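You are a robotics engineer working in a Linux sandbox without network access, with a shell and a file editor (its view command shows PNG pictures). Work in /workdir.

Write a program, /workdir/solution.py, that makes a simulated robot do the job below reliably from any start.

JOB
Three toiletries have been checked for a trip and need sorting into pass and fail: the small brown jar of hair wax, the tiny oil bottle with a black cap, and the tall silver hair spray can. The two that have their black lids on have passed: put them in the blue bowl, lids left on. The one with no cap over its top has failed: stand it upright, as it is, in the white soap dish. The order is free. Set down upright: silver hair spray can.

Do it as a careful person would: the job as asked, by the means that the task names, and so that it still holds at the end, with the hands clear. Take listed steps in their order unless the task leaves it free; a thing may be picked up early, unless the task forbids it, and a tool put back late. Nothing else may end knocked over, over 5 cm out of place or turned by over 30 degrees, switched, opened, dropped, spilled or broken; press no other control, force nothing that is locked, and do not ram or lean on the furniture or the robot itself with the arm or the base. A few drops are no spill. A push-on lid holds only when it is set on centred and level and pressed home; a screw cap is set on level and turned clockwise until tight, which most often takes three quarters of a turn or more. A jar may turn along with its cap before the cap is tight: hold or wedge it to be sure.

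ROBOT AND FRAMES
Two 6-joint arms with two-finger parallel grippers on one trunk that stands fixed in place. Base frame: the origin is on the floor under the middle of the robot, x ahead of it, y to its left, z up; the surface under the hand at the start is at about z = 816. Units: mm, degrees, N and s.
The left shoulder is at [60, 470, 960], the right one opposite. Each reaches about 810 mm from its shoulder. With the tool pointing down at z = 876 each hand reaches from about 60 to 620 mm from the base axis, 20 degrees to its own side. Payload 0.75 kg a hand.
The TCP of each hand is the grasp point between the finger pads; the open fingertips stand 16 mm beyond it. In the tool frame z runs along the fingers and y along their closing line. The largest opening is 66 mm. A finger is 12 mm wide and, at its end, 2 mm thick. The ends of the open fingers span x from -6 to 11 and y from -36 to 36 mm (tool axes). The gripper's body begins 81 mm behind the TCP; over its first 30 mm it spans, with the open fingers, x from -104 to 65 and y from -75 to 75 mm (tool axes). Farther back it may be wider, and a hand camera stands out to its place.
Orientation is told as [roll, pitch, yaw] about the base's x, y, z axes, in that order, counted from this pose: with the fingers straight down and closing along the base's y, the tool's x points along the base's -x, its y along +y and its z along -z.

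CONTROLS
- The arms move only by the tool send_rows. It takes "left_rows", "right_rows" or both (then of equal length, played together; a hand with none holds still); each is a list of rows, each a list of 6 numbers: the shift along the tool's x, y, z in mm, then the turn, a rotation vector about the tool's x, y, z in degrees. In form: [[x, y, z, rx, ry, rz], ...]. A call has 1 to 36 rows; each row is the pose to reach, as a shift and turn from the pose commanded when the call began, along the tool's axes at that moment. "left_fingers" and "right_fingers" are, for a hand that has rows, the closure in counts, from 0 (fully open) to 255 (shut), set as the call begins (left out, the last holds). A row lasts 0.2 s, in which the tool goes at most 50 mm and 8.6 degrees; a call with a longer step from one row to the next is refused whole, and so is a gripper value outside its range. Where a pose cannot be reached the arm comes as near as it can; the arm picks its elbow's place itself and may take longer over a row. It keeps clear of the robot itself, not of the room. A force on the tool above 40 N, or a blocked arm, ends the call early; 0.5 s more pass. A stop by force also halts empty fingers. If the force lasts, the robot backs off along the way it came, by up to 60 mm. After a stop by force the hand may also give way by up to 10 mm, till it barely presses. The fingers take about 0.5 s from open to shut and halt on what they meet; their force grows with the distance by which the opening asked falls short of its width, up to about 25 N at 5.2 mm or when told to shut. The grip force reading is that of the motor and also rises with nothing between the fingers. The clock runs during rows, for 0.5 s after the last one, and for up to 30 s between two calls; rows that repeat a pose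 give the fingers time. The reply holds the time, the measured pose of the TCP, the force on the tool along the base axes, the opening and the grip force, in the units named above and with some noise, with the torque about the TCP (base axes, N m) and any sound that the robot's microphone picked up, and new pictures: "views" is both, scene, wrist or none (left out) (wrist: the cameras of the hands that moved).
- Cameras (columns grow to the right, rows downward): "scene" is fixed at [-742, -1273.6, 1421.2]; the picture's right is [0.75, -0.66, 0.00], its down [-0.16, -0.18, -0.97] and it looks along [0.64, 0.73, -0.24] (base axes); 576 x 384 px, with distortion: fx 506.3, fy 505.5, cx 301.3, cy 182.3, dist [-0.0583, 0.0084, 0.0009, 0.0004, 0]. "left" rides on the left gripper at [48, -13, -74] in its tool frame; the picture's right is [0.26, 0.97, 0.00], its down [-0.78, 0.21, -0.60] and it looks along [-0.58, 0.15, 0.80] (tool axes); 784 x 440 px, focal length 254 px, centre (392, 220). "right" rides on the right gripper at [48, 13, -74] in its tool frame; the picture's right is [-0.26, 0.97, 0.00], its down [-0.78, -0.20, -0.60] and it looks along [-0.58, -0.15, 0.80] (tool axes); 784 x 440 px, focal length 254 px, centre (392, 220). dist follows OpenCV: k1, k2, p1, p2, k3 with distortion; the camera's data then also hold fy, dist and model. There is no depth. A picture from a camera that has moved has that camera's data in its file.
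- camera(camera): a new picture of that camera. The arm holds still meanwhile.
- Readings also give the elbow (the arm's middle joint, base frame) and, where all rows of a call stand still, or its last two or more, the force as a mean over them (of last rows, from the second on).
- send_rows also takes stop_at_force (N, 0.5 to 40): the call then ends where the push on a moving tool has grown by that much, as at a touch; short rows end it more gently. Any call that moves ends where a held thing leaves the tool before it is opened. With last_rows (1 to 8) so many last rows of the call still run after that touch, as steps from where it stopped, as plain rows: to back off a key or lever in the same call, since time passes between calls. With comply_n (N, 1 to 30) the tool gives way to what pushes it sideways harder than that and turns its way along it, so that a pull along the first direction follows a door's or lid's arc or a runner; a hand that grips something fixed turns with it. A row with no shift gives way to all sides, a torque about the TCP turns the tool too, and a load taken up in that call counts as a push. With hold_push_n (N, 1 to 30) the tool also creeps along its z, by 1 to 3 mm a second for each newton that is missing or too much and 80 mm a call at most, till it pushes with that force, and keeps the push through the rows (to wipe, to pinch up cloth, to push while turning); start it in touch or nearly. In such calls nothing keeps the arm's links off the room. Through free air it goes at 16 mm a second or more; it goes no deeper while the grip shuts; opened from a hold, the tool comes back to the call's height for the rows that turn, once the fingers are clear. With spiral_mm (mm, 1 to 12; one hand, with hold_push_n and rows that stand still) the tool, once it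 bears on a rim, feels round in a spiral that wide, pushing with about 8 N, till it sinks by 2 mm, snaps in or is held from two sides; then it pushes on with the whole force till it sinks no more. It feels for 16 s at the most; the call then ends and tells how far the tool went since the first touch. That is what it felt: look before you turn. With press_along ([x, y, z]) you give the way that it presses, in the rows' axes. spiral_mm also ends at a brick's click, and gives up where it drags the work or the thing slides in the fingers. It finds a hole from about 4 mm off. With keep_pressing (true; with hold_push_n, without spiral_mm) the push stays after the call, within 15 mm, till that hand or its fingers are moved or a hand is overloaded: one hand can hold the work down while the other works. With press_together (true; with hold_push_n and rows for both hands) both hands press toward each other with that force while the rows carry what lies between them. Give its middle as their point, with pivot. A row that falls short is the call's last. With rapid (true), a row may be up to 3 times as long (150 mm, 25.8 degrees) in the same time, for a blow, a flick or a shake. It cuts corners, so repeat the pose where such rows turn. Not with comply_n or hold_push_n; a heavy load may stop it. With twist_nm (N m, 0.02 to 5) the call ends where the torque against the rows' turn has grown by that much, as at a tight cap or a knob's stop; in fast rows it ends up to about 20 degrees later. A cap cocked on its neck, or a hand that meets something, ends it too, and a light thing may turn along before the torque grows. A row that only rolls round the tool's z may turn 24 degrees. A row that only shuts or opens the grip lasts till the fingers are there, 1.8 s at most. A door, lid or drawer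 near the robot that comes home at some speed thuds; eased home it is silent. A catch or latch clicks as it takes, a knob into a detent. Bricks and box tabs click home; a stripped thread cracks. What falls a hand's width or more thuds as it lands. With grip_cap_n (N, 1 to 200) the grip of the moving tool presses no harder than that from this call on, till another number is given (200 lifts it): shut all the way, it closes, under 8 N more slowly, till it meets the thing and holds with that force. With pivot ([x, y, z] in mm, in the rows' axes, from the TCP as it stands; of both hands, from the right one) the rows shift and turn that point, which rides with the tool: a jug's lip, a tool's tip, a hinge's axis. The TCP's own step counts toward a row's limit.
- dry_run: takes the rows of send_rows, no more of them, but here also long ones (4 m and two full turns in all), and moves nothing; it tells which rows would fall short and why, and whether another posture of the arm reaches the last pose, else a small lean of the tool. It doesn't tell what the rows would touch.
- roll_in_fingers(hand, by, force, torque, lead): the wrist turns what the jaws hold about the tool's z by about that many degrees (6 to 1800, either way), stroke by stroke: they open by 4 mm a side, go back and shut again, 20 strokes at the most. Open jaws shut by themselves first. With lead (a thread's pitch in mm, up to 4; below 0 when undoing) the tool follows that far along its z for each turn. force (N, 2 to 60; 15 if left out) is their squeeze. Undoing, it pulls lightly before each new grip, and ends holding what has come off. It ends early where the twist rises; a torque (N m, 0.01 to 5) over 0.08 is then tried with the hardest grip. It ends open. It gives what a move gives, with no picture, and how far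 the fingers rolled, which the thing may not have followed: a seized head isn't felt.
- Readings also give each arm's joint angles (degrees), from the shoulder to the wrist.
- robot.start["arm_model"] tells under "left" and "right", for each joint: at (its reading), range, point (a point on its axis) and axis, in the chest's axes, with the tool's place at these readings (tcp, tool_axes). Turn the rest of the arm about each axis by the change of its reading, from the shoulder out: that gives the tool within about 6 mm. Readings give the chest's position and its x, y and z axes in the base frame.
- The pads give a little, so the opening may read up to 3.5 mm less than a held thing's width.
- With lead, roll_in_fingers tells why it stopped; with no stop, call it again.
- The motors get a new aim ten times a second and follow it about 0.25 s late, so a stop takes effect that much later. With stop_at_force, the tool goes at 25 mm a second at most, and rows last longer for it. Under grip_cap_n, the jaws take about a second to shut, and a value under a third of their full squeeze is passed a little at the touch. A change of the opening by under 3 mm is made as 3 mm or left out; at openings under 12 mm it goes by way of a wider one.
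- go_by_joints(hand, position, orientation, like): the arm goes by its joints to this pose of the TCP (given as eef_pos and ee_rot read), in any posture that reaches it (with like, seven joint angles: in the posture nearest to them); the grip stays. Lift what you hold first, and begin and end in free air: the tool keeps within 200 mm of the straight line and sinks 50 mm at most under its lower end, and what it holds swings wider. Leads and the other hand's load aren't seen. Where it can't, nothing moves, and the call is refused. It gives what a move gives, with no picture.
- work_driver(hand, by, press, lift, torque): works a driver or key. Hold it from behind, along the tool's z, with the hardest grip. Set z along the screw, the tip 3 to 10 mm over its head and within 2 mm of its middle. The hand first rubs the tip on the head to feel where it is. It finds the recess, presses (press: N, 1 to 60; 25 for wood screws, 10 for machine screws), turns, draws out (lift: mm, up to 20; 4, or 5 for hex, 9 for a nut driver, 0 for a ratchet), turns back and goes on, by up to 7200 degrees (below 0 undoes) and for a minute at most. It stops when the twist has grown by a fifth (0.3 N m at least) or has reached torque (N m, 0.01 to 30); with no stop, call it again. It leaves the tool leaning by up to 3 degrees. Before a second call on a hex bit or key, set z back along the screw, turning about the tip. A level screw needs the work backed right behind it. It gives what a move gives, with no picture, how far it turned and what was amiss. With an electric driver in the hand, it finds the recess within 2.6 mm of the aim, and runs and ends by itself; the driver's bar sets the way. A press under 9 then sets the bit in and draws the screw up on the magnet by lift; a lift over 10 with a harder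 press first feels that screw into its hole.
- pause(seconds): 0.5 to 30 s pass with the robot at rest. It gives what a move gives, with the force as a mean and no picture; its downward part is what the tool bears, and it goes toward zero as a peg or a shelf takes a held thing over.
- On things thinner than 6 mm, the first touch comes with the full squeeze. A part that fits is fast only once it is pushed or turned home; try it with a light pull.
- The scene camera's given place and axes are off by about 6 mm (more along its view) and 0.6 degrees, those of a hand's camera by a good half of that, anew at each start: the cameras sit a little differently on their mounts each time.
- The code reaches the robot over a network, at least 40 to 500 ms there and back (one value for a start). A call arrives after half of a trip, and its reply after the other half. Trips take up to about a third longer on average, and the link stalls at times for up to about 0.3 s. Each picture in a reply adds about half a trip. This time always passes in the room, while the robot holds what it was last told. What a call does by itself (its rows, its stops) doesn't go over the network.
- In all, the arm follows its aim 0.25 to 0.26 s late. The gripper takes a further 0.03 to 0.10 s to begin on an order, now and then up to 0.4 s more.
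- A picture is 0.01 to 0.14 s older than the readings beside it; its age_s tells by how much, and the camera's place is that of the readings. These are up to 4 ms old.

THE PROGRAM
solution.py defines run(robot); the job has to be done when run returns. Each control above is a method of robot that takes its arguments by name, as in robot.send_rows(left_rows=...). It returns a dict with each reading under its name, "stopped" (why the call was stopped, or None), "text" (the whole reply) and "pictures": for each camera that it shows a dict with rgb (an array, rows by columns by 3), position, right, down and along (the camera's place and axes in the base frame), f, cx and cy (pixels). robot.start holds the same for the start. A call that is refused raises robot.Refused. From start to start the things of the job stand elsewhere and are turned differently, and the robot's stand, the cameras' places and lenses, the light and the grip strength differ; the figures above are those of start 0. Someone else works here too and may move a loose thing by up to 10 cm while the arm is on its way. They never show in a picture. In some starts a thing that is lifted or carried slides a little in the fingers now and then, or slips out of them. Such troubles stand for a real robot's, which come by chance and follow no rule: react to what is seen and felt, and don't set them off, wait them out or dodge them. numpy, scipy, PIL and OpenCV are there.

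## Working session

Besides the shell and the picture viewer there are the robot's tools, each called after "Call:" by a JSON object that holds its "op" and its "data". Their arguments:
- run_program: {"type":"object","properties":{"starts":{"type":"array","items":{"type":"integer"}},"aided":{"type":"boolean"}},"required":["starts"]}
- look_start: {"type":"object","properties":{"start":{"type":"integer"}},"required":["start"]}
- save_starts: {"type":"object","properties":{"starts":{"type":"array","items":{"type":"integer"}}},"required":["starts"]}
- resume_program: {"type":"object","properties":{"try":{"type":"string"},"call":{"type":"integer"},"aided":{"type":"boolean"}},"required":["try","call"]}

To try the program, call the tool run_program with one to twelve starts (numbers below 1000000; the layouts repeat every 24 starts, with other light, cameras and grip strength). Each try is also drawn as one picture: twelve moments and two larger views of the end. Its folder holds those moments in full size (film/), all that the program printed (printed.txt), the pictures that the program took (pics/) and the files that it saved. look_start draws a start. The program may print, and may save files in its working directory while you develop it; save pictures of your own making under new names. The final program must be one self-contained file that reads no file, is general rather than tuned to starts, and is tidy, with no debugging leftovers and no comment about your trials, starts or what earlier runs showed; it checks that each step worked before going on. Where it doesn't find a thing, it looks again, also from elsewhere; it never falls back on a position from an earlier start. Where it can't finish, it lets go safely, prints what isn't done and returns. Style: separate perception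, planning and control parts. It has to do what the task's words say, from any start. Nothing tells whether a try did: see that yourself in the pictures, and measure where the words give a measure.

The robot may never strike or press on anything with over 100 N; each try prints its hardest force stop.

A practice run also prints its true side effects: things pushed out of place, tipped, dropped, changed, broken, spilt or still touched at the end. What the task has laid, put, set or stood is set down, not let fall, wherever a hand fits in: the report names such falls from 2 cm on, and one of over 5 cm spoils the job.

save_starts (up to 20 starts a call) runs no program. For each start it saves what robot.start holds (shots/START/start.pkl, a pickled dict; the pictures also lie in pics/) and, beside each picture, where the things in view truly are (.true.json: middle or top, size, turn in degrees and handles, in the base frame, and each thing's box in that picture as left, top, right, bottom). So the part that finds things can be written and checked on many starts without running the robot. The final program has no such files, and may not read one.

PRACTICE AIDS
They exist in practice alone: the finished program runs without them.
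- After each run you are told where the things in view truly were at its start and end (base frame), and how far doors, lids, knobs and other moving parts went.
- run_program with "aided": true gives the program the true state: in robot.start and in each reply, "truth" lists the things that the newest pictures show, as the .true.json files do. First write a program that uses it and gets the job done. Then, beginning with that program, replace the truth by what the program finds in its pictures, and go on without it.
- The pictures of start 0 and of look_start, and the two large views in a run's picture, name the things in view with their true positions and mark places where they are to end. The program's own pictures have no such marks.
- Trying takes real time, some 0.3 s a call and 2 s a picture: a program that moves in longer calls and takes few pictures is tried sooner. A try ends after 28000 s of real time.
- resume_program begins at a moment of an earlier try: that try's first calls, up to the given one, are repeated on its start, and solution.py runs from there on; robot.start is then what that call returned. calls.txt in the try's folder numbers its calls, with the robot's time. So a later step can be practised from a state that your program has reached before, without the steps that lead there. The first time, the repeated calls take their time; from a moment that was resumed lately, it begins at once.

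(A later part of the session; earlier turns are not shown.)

```bash
cd /workdir; cat src/30_perception.py
```

```text
# ---------------------------------------------------------------- perception

DIRECTIONS = 16
FINGER_EDGE = np.array([[14.4, 44.5, -10.0], [8.6, 33.3, 17.3], [-1.4, 33.0, 16.6], [-10.5, 35.4, -10.0]])
FINGER_BACK = np.array([[-27.0, 39.8, -60.0], [-22.0, 38.0, -85.0], [5.0, 85.0, -85.0], [16.0, 86.0, -52.0],
                        [15.0, 72.0, -33.0], [17.5, 51.0, -24.0]])
PAD_MIDDLE = np.array([2.5, 0.0, 0.0])
FULL_OPENING = 66.0


def sample(image, pixels):
    """The image's values at these (column, row) places, interpolated."""
    flat = pixels.reshape(-1, pixels.shape[-2], 2).astype(np.float32)
    values = cv2.remap(image, flat, None, cv2.INTER_LINEAR, borderMode=cv2.BORDER_REPLICATE)
    return values.reshape(pixels.shape[:-1] + image.shape[2:])


def blurred(image, sigma):
    return cv2.GaussianBlur(image, (0, 0), sigma)


class View:
    """A hand camera's picture with the camera's pose, and the cues that are drawn from it."""

    def __init__(self, picture, pose, mount, opening):
        self.rgb = np.ascontiguousarray(picture["rgb"], np.uint8)
        self.focal = picture["f"]
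        self.centre = np.array([picture["cx"], picture["cy"]]) - 0.5
        self.pose = pose
        self.free = self._fingerless = self._free_of_fingers(mount, opening)
        smooth = blurred(self.rgb.astype(np.float32), 1.0)
        grey = smooth.mean(axis=2)
        bright = self.free & (grey >= np.median(grey[self.free]))
        self.white = np.median(smooth[bright], axis=0)
        self.tones = self._tones(self.rgb.astype(np.float32) / self.white)
        self.colours = self._colours(blurred(self.tones, 1.3))
        self._cues = {}

    @property
    def eye(self):
        return self.pose[:3, 3]

    def pixels(self, in_camera):
        return in_camera[..., :2] / np.maximum(in_camera[..., 2:], 5.0) * self.focal + self.centre

    def in_camera(self, points):
        return (points - self.eye) @ self.pose[:3, :3]

    def rays(self, pixels):
        return np.c_[(pixels - self.centre) / self.focal, np.ones(len(pixels))] @ self.pose[:3, :3].T

    def cells(self, in_camera):
        """The rows and columns of these points, and whether the picture shows these places."""
        pixels = self.pixels(in_camera)
        column = np.clip(pixels[..., 0] + 0.5, 0, self.free.shape[1] - 1).astype(np.intp)
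        row = np.clip(pixels[..., 1] + 0.5, 0, self.free.shape[0] - 1).astype(np.intp)
        return row, column, self.free[row, column] & (in_camera[..., 2] > 20)

    def shows(self, points):
        return self.cells(self.in_camera(points))[2]

    def seen_from(self, pose):
        """The same picture, as if the camera had this pose."""
        other = copy.copy(self)
        other.pose = pose
        return other

    def without(self, solids):
        """The same view, less what these solids cover; each is given by points of its surface."""
        covered = np.zeros(self.free.shape, np.uint8)
        for seen in map(self.in_camera, solids):
            corners = np.round(self.pixels(seen[seen[:, 2] > 8])).astype(np.int32)
            if len(corners) > 2:
                cv2.fillConvexPoly(covered, cv2.convexHull(corners), 1)
        part = copy.copy(self)
        part.free = self.free & (cv2.dilate(covered, np.ones((9, 9), np.uint8)) == 0)
        return part

    def _free_of_fingers(self, mount, opening):
        covered = np.zeros(self.rgb.shape[:2], np.uint8)
        for side in (-1, 1):
            corners = (np.vstack([FINGER_EDGE, FINGER_BACK]) + [0, (opening - FULL_OPENING) / 2, 0]) * [1, side, 1]
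            outline = self.pixels(carry(np.linalg.inv(mount), corners))
            cv2.fillPoly(covered, [np.round(outline).astype(np.int32)], 1)
        covered[[0, -1]] = covered[:, [0, -1]] = 1
        return cv2.dilate(covered, np.ones((7, 7), np.uint8)) == 0

    @staticmethod
    def _tones(balanced):
        """Lightness, redness and blueness on a log scale; all are zero on the white counter."""
        red, green, blue = np.moveaxis(np.log((balanced + 0.15) / 1.15), 2, 0)
        return np.dstack([(red + green + blue) / 3, red - green, blue - (red + green) / 2]).astype(np.float32)

    @staticmethod
    def _colours(tones):
        light, red, blue = np.moveaxis(tones, 2, 0)
        plain = ramp(np.hypot(red, blue), 0.11, 0.06)
        return {"black": ramp(light, -0.35, -0.6) * ramp(np.hypot(red, blue), 0.2, 0.12),
                "warm": ramp(red - blue, 0.04, 0.12) * ramp(light, 0.05, -0.05),
                "blue": ramp(blue - red, 0.1, 0.2) * ramp(light, -0.9, -0.6),
                "grey": plain * ramp(light, -0.95, -0.7) * ramp(light, 0.05, -0.1),
                "pale": plain * ramp(light, -0.6, -0.35),
                "ground": np.maximum(plain * ramp(light, -0.55, -0.35), ramp(blue - red, 0.1, 0.2))}

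    def cue(self, kind, slack):
        """For each direction, how surely a sharp edge (or bright ridge) lies within slack pixels."""
        if (kind, 0) not in self._cues:
            strength, normal = self._edges() if kind == "edge" else self._ridges()
            strength = np.where(self._fingerless, 255 * strength ** 2 / (1 + strength ** 2), 0).astype(np.float32)
            agreements = (ramp(np.cos(2 * (normal - np.float32(np.pi * k / DIRECTIONS))), 0.72, 0.92)
                          for k in range(DIRECTIONS))
            self._cues[kind, 0] = [(strength * agreement).astype(np.uint8) for agreement in agreements]
        if (kind, slack) not in self._cues:
            window = cv2.getStructuringElement(cv2.MORPH_ELLIPSE, (2 * slack + 1, 2 * slack + 1))
            self._cues[kind, slack] = np.array([cv2.dilate(layer, window) for layer in self._cues[kind, 0]])
        return self._cues[kind, slack]

    def _edges(self):
        def slopes(sigma):
            smooth = blurred(self.tones, sigma)
            dx, dy = (cv2.Sobel(smooth, -1, a, 1 - a, scale=1 / 8) for a in (1, 0))
            xx, yy, xy = (dx * dx).sum(2), (dy * dy).sum(2), (dx * dy).sum(2)
            return np.sqrt(xx + yy), 0.5 * np.arctan2(2 * xy, xx - yy)
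        (fine, normal), (broad, _) = slopes(1.1), slopes(3.0)
        return np.maximum(fine - broad, 0) / 0.011, normal

    def _ridges(self):
        smooth = blurred(self.tones[..., 0], 1.7)
        xx, yy, xy = (-cv2.Sobel(smooth, -1, a, b) for a, b in ((2, 0), (0, 2), (1, 1)))
        normal = 0.5 * np.arctan2(2 * xy, xx - yy)
        pixels, across = np.indices(normal.shape)[::-1].transpose(1, 2, 0), np.dstack([np.cos(normal), np.sin(normal)])
        light = blurred(self.tones[..., 0], 1.0)
        beside = np.maximum(sample(light, pixels + 3.5 * across), sample(light, pixels - 3.5 * across))
        return np.maximum(light - beside, 0) / 0.018, normal

    def trace(self, kind, pixels, normals, reach):
        """From each pixel along its normal: the way to the likeliest edge or ridge, and its weight."""
        offsets = np.arange(-2 * reach - 5, 2 * reach + 5.01, 0.5)
        across = pixels[:, None] + offsets[:, None] * normals[:, None]
        along = normals[:, None, ::-1] * [1, -1]
        profile = np.mean([sample(self.tones, across + k * along) for k in (-2, -1, 0, 1, 2)], axis=0)
        if kind == "ridge":
            light = ndimage.gaussian_filter1d(profile[..., 0], 2.0, axis=1)
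            crest = light - np.maximum(np.roll(light, 7, axis=1), np.roll(light, -7, axis=1))
            crest = ndimage.maximum_filter1d(crest, 3, axis=1)
            strength = np.maximum(-ndimage.gaussian_filter1d(light, 2.0, axis=1, order=2), 0) * 4 / 0.006
            strength *= ramp(crest, 0.0, 0.015)
        else:
            slope = ndimage.gaussian_filter1d(np.exp(profile), 1.6, axis=1, order=1) * 2
            strength = np.maximum(slope[..., 0], 0) / 0.06 if kind == "dark" else np.linalg.norm(slope, axis=2) / 0.02
        left, middle, right = strength[:, :-2], strength[:, 1:-1], strength[:, 2:]
        peaks = np.where((middle >= left) & (middle > right), middle, 0)
        best = np.argmax(np.sqrt(peaks) * np.exp(-0.5 * (offsets[1:-1] / reach) ** 2), axis=1)[:, None]
        a, b, c, peak = (np.take_along_axis(v, best, 1)[:, 0] for v in (left, middle, right, peaks))
        way = offsets[1 + best[:, 0]] + np.clip(0.25 * (a - c) / np.minimum(a - 2 * b + c, -1e-6), -0.25, 0.25)
        return way, peak ** 2 / (1 + peak ** 2)


def fit_outline(view, outline, kind, pose, spread, pivot, reaches, start=None):
    """Moves a pose till its outline lies on the picture's edges; gives it with the share that does.

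    The share counts for less where it all lies on one side.
    spread: how far the given pose may be off, as three shifts and three turns about the pivot.
    """
    change, share = np.zeros(6), 0.0
    if start is not None:
        change[:3] = start[:3, 3] - pose[:3, 3]
    centre = carry(pose, pivot)

    def moved():
        return shifted(turn_about(centre, turn(change[3:])) @ pose, change[:3])

    for reach in reaches:
        now = moved()
        points, normals = outline(carry(np.linalg.inv(now), view.eye))
        points, normals = carry(now, points), normals @ now[:3, :3].T
        shown = view.shows(points) if kind != "dark" else np.ones(len(points), bool)
        if shown.sum() < 12:
            return now, 0.0
        points, normals = points[shown], normals[shown]
        seen, across = view.in_camera(points), normals @ view.pose[:3, :3]
        way, weight = view.trace(kind, view.pixels(seen), unit(across[:, :2]), reach)
        gain = normals * (view.focal / seen[:, 2] / np.linalg.norm(across[:, :2], axis=1))[:, None]
        slopes = np.c_[gain, np.radians(np.cross(points - centre - change[:3], gain))]
        step = np.zeros(6)
        for _ in range(4):
            trust = weight / (1 + ((way - slopes @ step) / (0.5 * reach)) ** 2) ** 2 * min(1, 60 / len(way))
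            stiffness = np.diag(1 / np.square(spread))
            step = np.linalg.solve((slopes.T * trust) @ slopes + stiffness, slopes.T @ (trust * way) - stiffness @ change)
        change += step
        hits = weight * (np.abs(way - slopes @ step) < 1.2)
        share = hits.mean() * ramp(np.linalg.norm(hits @ unit(across[:, :2])) / (hits.sum() + 1e-6), 1.0, 0.65)
    return moved(), share


def measure_mount(view, mount):
    """The camera's true pose in the tool frame, from the outline of the open fingertips; or None."""
    parts = np.linspace(0.1, 0.9, 12)[:, None]
    edges = [(FINGER_EDGE[i] * [1, side, 1], FINGER_EDGE[i + 1] * [1, side, 1], side) for side in (-1, 1) for i in range(3)]
    points = np.vstack([a + parts * (b - a) for a, b, _ in edges])
    tangents = np.repeat([side * (b - a) for a, b, side in edges], len(parts), axis=0)

    def outline(eye):
        return points, unit(np.cross(tangents, eye - points))

    tool = view.pose @ np.linalg.inv(mount)
    steps = np.arange(-12, 12.1, 1.0)
    shifts = np.stack(np.meshgrid(steps, steps, steps), -1).reshape(-1, 3)
    seen = view.in_camera(carry(tool, points)[::2] + shifts[:, None])
    normals = unit((outline(mount[:3, 3])[1][::2] @ mount[:3, :3])[:, :2])
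    outside, inside = (sample(view.tones[..., 0].copy(), view.pixels(seen) + k * normals) for k in (2.5, -2.5))
    start = shifted(tool, shifts[np.clip(outside - inside, -0.5, 0.5).sum(axis=1).argmax()])
    found, share = fit_outline(view, outline, "dark", tool, [4, 4, 4, 0.2, 0.2, 0.2], mount[:3, 3], (3, 2, 1.5, 1), start)
    return np.linalg.inv(found) @ view.pose if share > 0.7 else None


def straight_lines(view):
    """The picture's straight lines, each as the normal of its plane through the eye, and their weights."""
    found = cv2.createLineSegmentDetector().detect(cv2.cvtColor(view.rgb, cv2.COLOR_RGB2GRAY))[0]
    ends = np.zeros((0, 2, 2)) if found is None else found.reshape(-1, 2, 2)
    length = np.linalg.norm(ends[:, 0] - ends[:, 1], axis=1)
    column, row = ends.mean(axis=1).astype(int).T
    keep = (length > 20) & view.free[row.clip(0, view.free.shape[0] - 1), column.clip(0, view.free.shape[1] - 1)]
    return unit(np.cross(view.rays(ends[keep, 0]), view.rays(ends[keep, 1]))), length[keep] / 40


def vote_attitude(planes, weights, covariance, span):
    """The turn, of up to span degrees about each axis, that brings most lines onto the room's axes."""
    steps = np.linspace(-span, span, 2 * int(max(span / 0.8, 4)) + 1)
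    turns = np.stack(np.meshgrid(steps, steps, steps), -1).reshape(-1, 3)
    misses = np.degrees(np.abs(turn(turns).astype(np.float32) @ planes.T.astype(np.float32)).min(axis=1))
    cost = 0.25 * ((turns @ np.linalg.inv(covariance)) * turns).sum(axis=1)
    return turns[np.argmax(np.exp(-0.5 * (misses / 0.7) ** 2) @ np.sqrt(weights) - cost)]


def measure_attitude(view, covariance):
    """The turn that the room's lines call for in the view's attitude, and the information behind it."""
    planes, weights = straight_lines(view)
    best, prior = vote_attitude(planes, weights, covariance, 2.5), np.linalg.inv(covariance)
    for tolerance in (0.8, 0.6, 0.5, 0.4, 0.4):
        turned = planes @ turn(best).T
        axis = np.abs(turned).argmin(axis=1)
        miss, slopes = np.degrees(turned[np.arange(len(axis)), axis]), np.cross(turned, np.eye(3)[axis])
        trust = np.exp(-0.5 * (miss / tolerance) ** 2) * weights / 0.6 ** 2
        information = (slopes.T * trust) @ slopes
        best = best - np.linalg.solve(information + prior, slopes.T @ (trust * miss) + prior @ best)
    return best, information


def match(view, shape, rotation, places, slack):
    """For the shape at each of these places: how well edges and colours agree, and how much is in view."""
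    edges, colour, in_view = np.zeros(len(places)), np.ones(len(places)), np.zeros(len(places))
    cue = view.cue(shape.cue, slack)
    origins = view.in_camera(places).astype(np.float32)
    axes = (rotation.T @ view.pose[:3, :3]).astype(np.float32)
    for index, (points, normals, patches, names), azimuth in shape.groups((view.eye - places) @ rotation):
        if not len(points) or not len(patches):
            continue
        cos, sin = (f(azimuth)[:, None].astype(np.float32) for f in (np.cos, np.sin))
        frames = np.stack([cos * axes[0] + sin * axes[1], cos * axes[1] - sin * axes[0], np.ones_like(cos) * axes[2]], 1)
        row, column, shown = view.cells(points.astype(np.float32) @ frames + origins[index, None])
        across = normals.astype(np.float32) @ frames
        direction = np.rint(np.arctan2(across[..., 1], across[..., 0]) * (DIRECTIONS / np.pi)).astype(np.intp) % DIRECTIONS
        edges[index] = (cue[direction, row, column] * shown).sum(axis=1) / 255 / np.maximum(shown.sum(axis=1), 1)
        in_view[index] = shown.mean(axis=1)
        row, column, shown = view.cells(patches.astype(np.float32) @ frames + origins[index, None])
        for name in set(names):
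            own = np.array(names) == name
            votes = (view.colours[name][row[:, own], column[:, own]] * shown[:, own]).sum(axis=1)
            colour[index] *= ramp((votes + 0.3) / (shown[:, own].sum(axis=1) + 0.6), -0.2, 0.7)
    return edges, colour, in_view


@dataclass
class Sighting:
    pose: np.ndarray
    quality: float
    in_view: float

    @property
    def worth(self):
        return self.quality * ramp(self.in_view, 0.0, 0.7) ** 0.5


def slack_at(view, point, tolerance):
    return int(np.clip(round(tolerance * view.focal / np.linalg.norm(point - view.eye)), 1, 7))


def grounded(view, shape, middles):
    """For each place of the shape's middle, how surely the counter (or the bowl) shows around it."""
    around = [(shape.radius + 14) * level(heading) for heading in range(0, 360, 45)]
    row, column, shown = view.cells(view.in_camera(middles[:, None] * [1, 1, 0] + [0, 0, COUNTER_Z] + around))
    votes = (view.colours["ground"][row, column] * shown).sum(axis=1)
    return ramp((votes + 0.5) / (shown.sum(axis=1) + 1), 0.0, 0.45)


def refine(view, shape, pose, spread):
    """Fits the shape to the picture from a near guess."""
    distance = np.linalg.norm(shape.middle(pose) - view.eye)
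    step = max(2.0, distance / 130, shape.radius / 16)
    reach = float(np.clip(600 / distance, 2, 5))
    pose, share = fit_outline(view, lambda eye: shape.outline(eye, step), shape.cue, pose, spread,
                              shape.height / 2 * UP, (reach, 0.7 * reach, 1.5, 1.0))
    edges, colour, in_view = match(view, shape, pose[:3, :3], pose[None, :3, 3], slack_at(view, pose[:3, 3], 1.5))
    return Sighting(pose, np.sqrt(share * edges[0]) * colour[0], in_view[0])


def grid(centre, span, step):
    """Points this far apart within span (x, y, z) of the centre."""
    axes = [np.arange(-(reach // gap), reach // gap + 1) * gap for reach, gap in zip(span, step * np.array([1, 1, 2]))]
    return centre + np.stack(np.meshgrid(*axes), -1).reshape(-1, 3)


def search(view, shape, centre, span, rotations, step=4.0, keep=5, spread=(20, 20, 10, 0.3, 0.3, 5)):
    """Sightings of the shape with its middle within span (x, y, z) of the centre, the best first."""
    middles = grid(centre, span, step)
    middles = middles[np.any([view.shows(middles + part * shape.height * rotations[0][:, 2])
                              for part in (-0.5, 0, 0.5)] + [view.shows(middles + shape.radius * level(heading))
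                                                             for heading in range(0, 360, 90)], axis=0)]
    if not len(middles):
        return []
    slack = slack_at(view, middles[np.linalg.norm(middles - centre, axis=1).argmin()], 0.65 * step)
    scores = []
    for rotation in rotations:
        edges, colour, in_view = match(view, shape, rotation, middles - shape.height / 2 * rotation[:, 2], slack)
        scores.append(edges * colour * ramp(in_view, 0.1, 0.7) ** 0.5)
    best, scores = np.argmax(scores, axis=0), np.max(scores, axis=0) * grounded(view, shape, middles)
    sightings = []
    while len(sightings) < keep and scores.max() > 0.2:
        middle, rotation = middles[scores.argmax()], rotations[best[scores.argmax()]]
        sighting = refine(view, shape, pose_of(middle - shape.height / 2 * rotation[:, 2], rotation), spread)
        sighting.quality *= grounded(view, shape, shape.middle(sighting.pose)[None])[0]
        sightings.append(sighting)
        scores[np.linalg.norm(middles - middle, axis=1) < 3.5 * step] = 0
    return sorted(sightings, key=lambda sighting: -sighting.worth)
```

```bash
cd /workdir; cat src/35_scene.py
```

```text
@dataclass
class Shot:
    """A hand camera's picture, with the tool's pose as read and the fingers' opening."""
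    picture: dict
    reading: np.ndarray
    opening: float


class Calibration:
    """How an arm's readings differ from the truth, as learnt from its pictures."""

    PRIOR = np.diag(np.square([1.2, 1.0, 1.0, 3.0, 1.8, 2.2]))
    DRIFT = np.diag(np.square([0.05, 0.1, 0.1, 0.25, 0.25, 0.25]))

    def __init__(self, linkage, shot):
        self.linkage = linkage
        self.offsets, self.covariance, self.shift = np.zeros(6), self.PRIOR, np.zeros(3)
        axes = np.column_stack([shot.picture[axis] for axis in ("right", "down", "along")])
        self.mount = np.linalg.inv(shot.reading) @ pose_of(shot.picture["position"], axes)

    def true(self, reading):
        return shifted(self.linkage.pose(self.linkage.angles(reading) + self.offsets), self.shift)

    def angles_for(self, tool):
        """The joint angles that are read when the tool truly has this pose."""
        return self.linkage.angles(shifted(tool, -self.shift)) - self.offsets

    def view(self, shot):
        return View(shot.picture, self.true(shot.reading) @ self.mount, self.mount, shot.opening)

    def begin(self, shots):
        """Finds the camera's mount from the open fingers, and the joints' offsets from the room's lines."""
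        mounts = [measure_mount(self.view(shot), self.mount) for shot in shots]
        places = [mount[:3, 3] for mount in mounts if mount is not None]
        if places:
            self.mount = pose_of(np.median(places, axis=0), self.mount[:3, :3])
        planes, weights = map(np.concatenate, zip(*(straight_lines(self.view(shot)) for shot in shots)))
        axes = self.linkage.axes(self.linkage.angles(shots[-1].reading))
        spread = axes @ self.covariance @ axes.T
        self.offsets = self.covariance @ axes.T @ np.linalg.solve(spread, vote_attitude(planes, weights, spread, 12))
        for shot in shots:
            self.learn(shot, self.view(shot))

    def learn(self, shot, view):
        """A Kalman step on the joints' offsets. Gives the camera's pose after it."""
        covariance = self.covariance + self.DRIFT
        axes = self.linkage.axes(self.linkage.angles(shot.reading) + self.offsets)
        spread = axes @ covariance @ axes.T
        change, information = measure_attitude(view, spread)
        self.offsets = self.offsets + covariance @ axes.T @ np.linalg.solve(spread, change)
        gain = covariance @ axes.T @ information @ np.linalg.inv(np.eye(3) + spread @ information)
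        self.covariance = covariance - gain @ axes @ covariance
        return self.true(shot.reading) @ self.mount


WORK_MIDDLE, WORK_SPAN = np.array([390.0, 40.0, COUNTER_Z]), (230, 460, 0)
COUNTER_CELLS = grid(WORK_MIDDLE, (170, 460, 0), 10.0)
CLUTTER_HEIGHT = 35.0
FAINT, SURE = 0.33, 0.55


def tilted(tilts, step):
    return [turn(heading * UP) @ turn([0, tilt, 0]) for tilt in tilts for heading in range(0, 360, step)]


def find_standing(view, shape):
    return search(view, shape, WORK_MIDDLE + shape.height / 2 * UP, WORK_SPAN, [turn(yaw * UP) for yaw in shape.yaws])


def find_fallen(view, shape):
    return search(view, shape, WORK_MIDDLE + (shape.radius + 4) * UP, WORK_SPAN, tilted([90], 6 if shape is CAN else 12),
                  step=5.0, spread=(20, 20, 10, 6, 6, 8))


def find_tumbled(view, shape, bowl):
    return search(view, shape, bowl[:3, 3] + 42 * UP, (56, 56, 16), tilted(range(20, 121, 20), 20),
                  spread=(10, 10, 8, 10, 10, 10))


def find_near(view, shape, pose, askew):
    """Looks for the shape close to this pose; askew tells whether it may have tilted."""
    yaws = (-6, 0, 6) if shape is DISH or lies(pose) else (0,)
    tilt = 6 if askew else 0.3
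    return search(view, shape, shape.middle(pose), (24, 24, 6), [turn(yaw * UP) @ pose[:3, :3] for yaw in yaws],
                  step=3.0, keep=2, spread=(15, 15, 4, tilt, tilt, 5))


def held_at(in_hand):
    """How far from a held thing's foot the pads are."""
    return carry(np.linalg.inv(in_hand), PAD_MIDDLE)[2]


def find_held(view, shape, in_hand, mount):
    """A held thing's pose in the tool frame: it may have slid between the pads, or swung about their closing line."""
    view = view.seen_from(mount)

    def fitted(pose):
        pose, share = fit_outline(view, lambda eye: shape.outline(eye, 2.0), "edge", pose, (2, 0.5, 2, 0.5, 2, 0.1),
                                  carry(np.linalg.inv(pose), PAD_MIDDLE), (5, 3.5, 2, 1.5))
        return Sighting(pose, share, 1.0)

    slides = np.array([[across, 0, along] for across in range(-8, 9, 2)
                       for along in np.arange(held_at(in_hand) - shape.height - 8, 20, 2)])
    best, score = in_hand, 0.0
    for swing in range(-24, 25, 3):
        pose = turn_about(PAD_MIDDLE, turn([0, swing, 0])) @ in_hand
        moves = slides @ np.c_[np.cross([0, 1, 0], pose[:3, 2]), [0, 1, 0], pose[:3, 2]].T
        edges, _, in_view = match(view, shape, pose[:3, :3], pose[:3, 3] + moves, 4)
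        scores = edges * np.sqrt(in_view)
        if scores.max() > score:
            best, score = shifted(pose, moves[scores.argmax()]), scores.max()
    stayed, moved = fitted(in_hand), fitted(best)
    if moved.quality > max(1.25 * stayed.quality, 0.4):
        return moved.pose
    return stayed.pose if stayed.quality > 0.4 else in_hand


class Scene:
    """Where the things are thought to be, how far that is trusted, and where else the counter is not bare."""

    def __init__(self):
        self.poses = {}
        self.trust = dict.fromkeys(SHAPES, 0.0)
        self._rough = np.full(len(COUNTER_CELLS), 0.5)
        self._clutter = spatial.KDTree(np.zeros((0, 2)))

    def note(self, shape, pose, trust):
        self.poses[shape], self.trust[shape] = pose, trust

    def doubt(self, shape):
        self.trust[shape] *= 0.5

    def sure(self, shape):
        return self.trust[shape] >= SURE

    def in_goal(self, shape):
        goal = GOALS.get(shape)
        return goal in self.poses and self.sure(shape) and goal.holds(self.poses[goal], shape, self.poses[shape])

    def contents(self, support):
        return [shape for shape, goal in GOALS.items() if goal is support and self.in_goal(shape)]

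    def solid(self, shape, grown=0.0):
        """Points of the thing's surface, moved out by so much."""
        points = carry(self.poses[shape], shape.surface)
        return points + grown * unit(points - shape.middle(self.poses[shape]))

    def gaps(self, points, but):
        """For each thing but these, its least distance from the points."""
        return {shape: shape.wall_distance(carry(np.linalg.inv(pose), points)).min()
                for shape, pose in self.poses.items() if shape not in but and self.trust[shape] > FAINT / 2}

    def room(self, points, but):
        return min(self.gaps(points, but).values(), default=np.inf)

    def clutter_gaps(self, points):
        """From each point to the nearest unknown thing on the counter, as seen from above."""
        return self._clutter.query(points[:, :2], distance_upper_bound=120)[0]

    def heights(self, points):
        """Of each point above the counter, or above an unknown thing that may lie there."""
        return points[:, 2] - COUNTER_Z - CLUTTER_HEIGHT * (self.clutter_gaps(points) < 18)

    def offset_of(self, views):
        """The shift that brings what an arm's views show onto the counter, and onto what is known already."""
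        heights, misses = [], []
        for view in views:
            for shape in SHAPES:
                for sighting in find_standing(view, shape)[:1]:
                    if sighting.worth >= SURE:
                        heights.append(COUNTER_Z - sighting.pose[2, 3])
                        if self.sure(shape) and apart(self.poses[shape], sighting.pose) < 70:
                            misses.append((self.poses[shape] - sighting.pose)[:2, 3])
        return np.r_[np.median(misses or [[0, 0]], axis=0), np.median(heights or [0])]

    def update(self, view, shapes, wanted=(), fallen=False):
        """Takes in a view; gives those of the shapes that it shows. What is in its goal and not seen goes with that."""
        before, placed = dict(self.poses), [shape for shape in GOALS if self.in_goal(shape)]
        seen = [shape for shape in shapes if self._follow(self._unhidden(view, shape), shape, shape in wanted, fallen)]
        for shape in placed:
            if self.poses[shape] is before[shape]:
                self.poses[shape] = shifted(before[shape], (self.poses[GOALS[shape]] - before[GOALS[shape]])[:3, 3])
        self._map_counter(view)
        return seen

    def _map_counter(self, view):
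        known = [shape for shape in self.poses if self.sure(shape)]
        view = view.without([self.solid(shape, 14) for shape in known])
        row, column, shown = view.cells(view.in_camera(COUNTER_CELLS[:, None] + grid(np.zeros(3), (4, 4, 0), 2.0)))
        slope = np.hypot(*np.gradient(blurred(view.tones[..., 0], 2.0)))[row, column]
        judged = shown.all(axis=1) & (np.linalg.norm(COUNTER_CELLS - view.eye, axis=1) < 520)
        self._rough[judged] = (self._rough + ((slope > 0.016).mean(axis=1) > 0.2))[judged] / 2
        for shape in known:
            self._rough[shape.distance(carry(np.linalg.inv(self.poses[shape]), COUNTER_CELLS + 10 * UP)) < 14] = 0
        self._clutter = spatial.KDTree(COUNTER_CELLS[self._rough > 0.65, :2])

    def _unhidden(self, view, shape):
        def far(other):
            return np.linalg.norm(other.middle(self.poses[other]) - view.eye)

        limit = far(shape) if shape in GOALS and shape in self.poses else np.inf
        return view.without([self.solid(other) for other in GOALS
                             if other is not shape and self.sure(other) and far(other) < limit])

    def _follow(self, view, shape, wanted, fallen):
        """Looks for the shape where it was last and, if it is missed there, all over the view."""
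        if shape in self.poses and self._confirm(view, shape, wanted):
            return True
        if self.sure(shape) and not wanted and shape is not CAN:
            return False
        best = self._best(shape, find_standing(view, shape))
        if fallen and wanted and shape in GOALS and (best is None or best.worth < 0.75):
            found = find_fallen(view, shape)
            if GOALS[shape] is BOWL and self.sure(BOWL):
                found += find_tumbled(view, shape, self.poses[BOWL])
            best = self._best(shape, found + [best] if best else found)
        if best is None or best.worth < max(FAINT, min(self.trust[shape], SURE + 0.05)):
            return False
        self.note(shape, best.pose, best.worth)
        return self.sure(shape)

    def _confirm(self, view, shape, wanted):
        """Whether the thing is where it was last. Only a good view of it corrects its pose."""
        pose, placed = self.poses[shape], self.in_goal(shape)
        if not lies(pose):
            pose = shape.rested(pose, *((GOALS[shape], self.poses[GOALS[shape]][:3, 3]) if placed else ()))
        in_view = match(view, shape, pose[:3, :3], pose[None, :3, 3], 1)[2][0]
        sight = view.eye - shape.middle(pose)
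        clarity = ramp(in_view, 0.4, 0.9) * ramp(np.linalg.norm(sight), 520, 380)
        if not wanted and clarity == 0:
            return False
        for sighting in find_near(view, shape, pose, askew=wanted and (placed or lies(pose)))[:1]:
            if sighting.quality > (0.4 if self.sure(shape) else SURE) and sighting.worth > 0.25:
                good = wanted or not self.sure(shape) or (unit(sight)[2] > 0.7 and in_view > 0.7)
                self.note(shape, sighting.pose if good else self.poses[shape], max(sighting.worth, self.trust[shape]))
                return True
        if wanted or not (placed and GOALS[shape] is BOWL):
            self.trust[shape] *= 1 - 0.5 * clarity
        return False

    def _best(self, shape, sightings):
        """The best of those sightings that are not where another thing surely is."""
        def taken(middle):
            return any(other.distance(carry(np.linalg.inv(self.poses[other]), middle[None]))[0] < min(shape.radius, 25) - 8
                       for other in GOALS if other is not shape and GOALS[other] is not shape and self.sure(other))

        free = [sighting for sighting in sightings if not taken(shape.middle(sighting.pose))]
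        return max(free, key=lambda sighting: sighting.worth, default=None)
```

```bash
cd /workdir; cat src/60_job.py
```

```text
# ---------------------------------------------------------------- the job

class Job:
    ATTEMPTS = 10

    def __init__(self, robot):
        self.arms = [Arm(robot, hand) for hand in HANDS]
        self.scene = Scene()
        self.planner = Planner(self.scene)
        self.done, self.lost = set(), set()
        self.attempts = dict.fromkeys(GOALS, 0)
        self.handicaps = {shape: dict.fromkeys(self.arms, 0) for shape in GOALS}

    def look(self, arm, *wanted, fallen=False):
        """Takes a picture and learns from it about the arm, its load and the scene; tells if it shows what is wanted."""
        shot = arm.shoot()
        view = arm.calibration.view(shot)
        if arm.load:
            arm.in_hand = find_held(view, arm.load, arm.in_hand, arm.calibration.mount)
            self.scene.note(arm.load, arm.pose @ arm.in_hand, 0.0)
            view = view.without([self.scene.solid(arm.load)])
        arm.view = view.seen_from(arm.calibration.learn(shot, view))
        seen = self.scene.update(arm.view, [shape for shape in SHAPES if shape is not arm.load], wanted, fallen)
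        return all(shape in seen for shape in wanted)

    def park(self, arm):
        if np.linalg.norm(arm.miss(park_pose(arm.side))) > 60:
            self.go(arm, park_pose(arm.side))

    def go(self, arm, goal):
        arm.move(*self.planner.route(arm, goal))
        if np.linalg.norm(arm.miss(goal)) > 45:
            raise Setback(f"the {arm.hand} arm did not get where it was sent")

    def travel(self, arm, goal):
        for other in self.arms:
            if other is not arm:
                self.park(other)
        self.go(arm, goal)

    def view_from_above(self, point, *wanted):
        arm = min(self.arms, key=lambda arm: np.linalg.norm(point - arm.linkage.shoulder))
        vantage = self.planner.vantage(arm, point, SAFE_Z + 35)
        if vantage is None:
            return False
        self.travel(arm, vantage)
        return self.look(arm, *wanted, fallen=True)

    def survey(self, arm):
        for each in self.arms:
            each.move(self.planner.at_height(each, each.pose, max(each.pose[2, 3], SAFE_Z + 50)))
        shots = []
        for pose in survey_poses(arm.side):
            arm.move(pose)
            shots.append(arm.shoot())
        arm.calibration.begin(shots)
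        arm.calibration.shift = self.scene.offset_of([arm.calibration.view(shot) for shot in shots])
        for shot in shots:
            self.scene.update(arm.calibration.view(shot), SHAPES)

    def find(self, shape):
        """Looks from place to place till the thing is surely seen, first where it seems to be."""
        poses = self.scene.poses
        spots, visited = search_spots(poses[shape][:3, 3] if shape in poses else WORK_MIDDLE), []
        while not self.scene.sure(shape):
            if shape in poses:
                spots.insert(0, shape.middle(poses[shape]))
            spots = [spot for spot in spots if all(np.linalg.norm((spot - other)[:2]) > 45 for other in visited)]
            if not spots:
                self.lost.add(shape)
                raise Setback(f"the {shape.name} is nowhere to be seen")
            visited.append(spots[0])
            self.view_from_above(spots[0], shape)
        self.lost.discard(shape)

    def pick(self, arm, shape, grasp):
        def tool():
            return grasp.tool(self.scene.poses[shape])

        clear = 40 if lies(self.scene.poses[shape]) else max(40, shape.height - grasp.height)
        self.travel(arm, hover_over(tool()))
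        arm.grip(opening_to_take(shape))
        for standoff in (None, clear + 70, clear + 24):
            aimed = tool()
            if standoff:
                arm.move(backed(aimed, standoff), pace=arm.CARRY)
            if not self.look(arm, shape) and standoff:
                self.scene.doubt(shape)
            if not self.scene.sure(shape) or apart(tool(), aimed) > 28:
                raise Setback(f"the {shape.name} is not where it was")
        arm.settle(backed(tool(), clear + 18), (3, 1.2, 6))
        arm.move(tool(), pace=arm.SLOW)
        if not arm.settle(tool(), (4, 4, 4)):
            raise Setback(f"the fingers did not get round the {shape.name}")
        arm.grip(0)
        if abs(arm.opening - shape.width) > 7:
            self.scene.doubt(shape)
            raise Setback(f"the fingers did not close on the {shape.name}")
        arm.take(shape, grasp.in_hand(arm.pose, self.scene.poses[shape]))
        self.scene.trust[shape] = 0.0
        arm.move(shifted(arm.pose, MARGIN * UP), pace=arm.SLOW)
        self.check_hold(arm, 6)

    def check_hold(self, arm, slack, *wanted):
        seen = self.look(arm, *wanted)
        if not arm.holds_well(slack):
            raise Setback(f"the {arm.load.name} has slid in the fingers")
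        return seen

    def choose_berth(self, arm, target):
        berth = self.planner.berth(arm, arm.load, arm.in_hand, target)[1]
        if berth is None:
            raise Setback(f"there is no way to set the {arm.load.name} down")
        return berth

    def over(self, arm, berth):
        """The tool's pose above the berth, with the load clear of the support's rim."""
        pose = berth.pose(self.scene, arm.load, arm.in_hand)
        rim = self.scene.solid(berth.support)[:, 2].max() if berth.support else COUNTER_Z + 6
        return shifted(pose @ np.linalg.inv(arm.in_hand), (rim + MARGIN + 1 - carry(pose, arm.load.surface)[:, 2].min()) * UP)

    def approach(self, arm, target):
        """Carries the load to the side of its support, and takes a good look at that."""
        support = target.support
        lookout = self.planner.lookout(arm, self.over(arm, self.choose_berth(arm, target)), support)
        self.travel(arm, lookout)
        if not self.check_hold(arm, 20, support) and not self.scene.sure(support):
            raise Setback(f"the {support.name} is not where it was")

    def put(self, arm, target):
        """Lowers the load onto its place; tells whether it bears there as it should."""
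        def tool():
            return berth.tool(self.scene, arm.load, arm.in_hand)

        berth, wanted = self.choose_berth(arm, target), [target.support] if target.support else []
        self.travel(arm, self.over(arm, berth))
        self.look(arm, *wanted)
        for least in (20, -25):
            if not all(map(self.scene.sure, wanted)) or apart(tool(), arm.pose) > 25:
                return False
            bears = arm.lower(tool(), least)
            self.look(arm)
            if bears:
                pose, aim = arm.pose @ arm.in_hand, tool() @ arm.in_hand
                return np.linalg.norm((pose - aim)[:3, 3]) < 13 and abs(tilt_of(pose) - tilt_of(aim)) < 5
        return False

    def deliver(self, arm, target):
        for _ in range(2):
            if target.support:
                self.approach(arm, target)
            if self.put(arm, target):
                return self.release(arm)
        raise Setback(f"the {arm.load.name} did not come to rest")

    def release(self, arm):
        shape, arm.load = arm.load, None
        self.scene.note(shape, arm.pose @ arm.in_hand, SURE)
        arm.grip(opening_to_leave(shape))
        arm.move(backed(arm.pose, 100), pace=arm.SLOW)
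        arm.grip(FULL_OPENING)

    def set_aside(self, arm):
        self.look(arm)
        pose = arm.pose @ arm.in_hand
        self.deliver(arm, Target(near=arm.load.middle(pose), lying=lies(pose)))

    def let_go(self, arm):
        """Lowers the load onto whatever is under it."""
        arm.lower(arm.load.rested(arm.pose @ arm.in_hand) @ np.linalg.inv(arm.in_hand), -25)
        self.release(arm)

    def shove(self, shape):
        """Pushes a thing that lies where the fingers cannot get round it out into the open."""
        plan = self.planner.shove(self.arms, shape) if lies(self.scene.poses[shape]) else None
        if plan is None:
            self.scene.doubt(shape)
            raise Setback(f"there is no way to take the {shape.name}")
        arm, shove = plan
        aimed = shove.tools(shape, self.scene.poses[shape])[0]
        self.travel(arm, hover_over(aimed))
        self.look(arm, shape)
        pose = self.scene.poses[shape]
        start, end = shove.tools(shape, pose)
        if not self.scene.sure(shape) or apart(start, aimed) > 28:
            raise Setback(f"the {shape.name} is not where it was")
        arm.grip(0)
        arm.move(backed(start, 70), pace=arm.CARRY)
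        arm.move(start, pace=arm.SLOW)
        if not arm.settle(start, (5, 5, 5)):
            raise Setback(f"the fingers did not get behind the {shape.name}")
        self.scene.note(shape, shove.outcome(pose), FAINT)
        arm.move(end, pace=arm.SLOW / 2)
        arm.move(backed(end, 100), pace=arm.CARRY)
        self.withdraw(arm)

    @staticmethod
    def withdraw(arm):
        arm.grip(FULL_OPENING)
        if arm.pose[2, 3] < SAFE_Z - 20:
            arm.move(backed(arm.pose, 60), hover_over(arm.pose), pace=arm.CARRY)

    @staticmethod
    def attempt(step, *arguments):
        try:
            step(*arguments)
        except Setback as setback:
            print(f"Setback: {setback}.")
            return False
        return True

    def recover(self):
        for arm in self.arms:
            for step in (self.set_aside, self.set_aside, self.let_go, self.let_go):
                if arm.load:
                    self.attempt(step, arm)
            if not arm.load:
                self.attempt(self.withdraw, arm)

    def inspect(self, shape):
        """Notes from a fresh picture whether the thing is in its goal."""
        self.done.discard(shape)
        if not self.view_from_above(shape.middle(self.scene.poses[shape]), shape, GOALS[shape]):
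            self.scene.doubt(shape)
            raise Setback(f"the {shape.name} is not where it was left")
        if self.scene.in_goal(shape):
            self.done.add(shape)

    def advance(self, shape):
        """Makes the next move with this thing, and looks at what came of it."""
        self.find(shape)
        self.find(GOALS[shape])
        if not self.scene.in_goal(shape):
            errand = self.planner.errand(self.handicaps[shape], shape)
            if errand:
                arm, grasp, target = errand
                self.handicaps[shape][arm] += 30
                self.pick(arm, shape, grasp)
                self.deliver(arm, target)
            else:
                self.shove(shape)
        self.inspect(shape)

    def next_thing(self):
        """The jar goes before the bottle; the tall can first if it stands nearer to them than its dish does.

        What has failed several times waits for the others.
        """
        def nearness(shape):
            return min(apart(poses[shape], poses[other]) for other in (JAR, BOTTLE))

        poses = self.scene.poses
        can_last = all(shape in poses for shape in SHAPES) and nearness(CAN) > nearness(DISH) and self.scene.sure(CAN)
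        order = (JAR, BOTTLE, CAN) if can_last else (CAN, JAR, BOTTLE)
        missing = {shape for shape in self.lost if not self.scene.sure(shape)}
        pending = [shape for shape in order if shape not in self.done and self.attempts[shape] < self.ATTEMPTS
                   and not missing & {shape, GOALS[shape]}]
        return min(pending, key=lambda shape: self.attempts[shape] > 3, default=None)

    def sort(self):
        while (shape := self.next_thing()) is not None:
            if not self.attempt(self.advance, shape):
                self.recover()
                self.done -= set(self.scene.contents(GOALS[shape]))
            self.attempts[shape] += shape not in self.done

    def do(self):
        if all(self.attempt(self.survey, arm) or self.attempt(self.survey, arm) for arm in self.arms):
            self.sort()
            for shape in GOALS:
                if shape in self.done:
                    self.attempt(self.inspect, shape)
            self.sort()
        for arm in self.arms:
            self.attempt(self.park, arm)


def run(robot):
    job = Job(robot)
    job.do()
    for shape, goal in GOALS.items():
        print(f"{'Done' if shape in job.done else 'NOT DONE'}: the {shape.name} in the {goal.name}.")
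```

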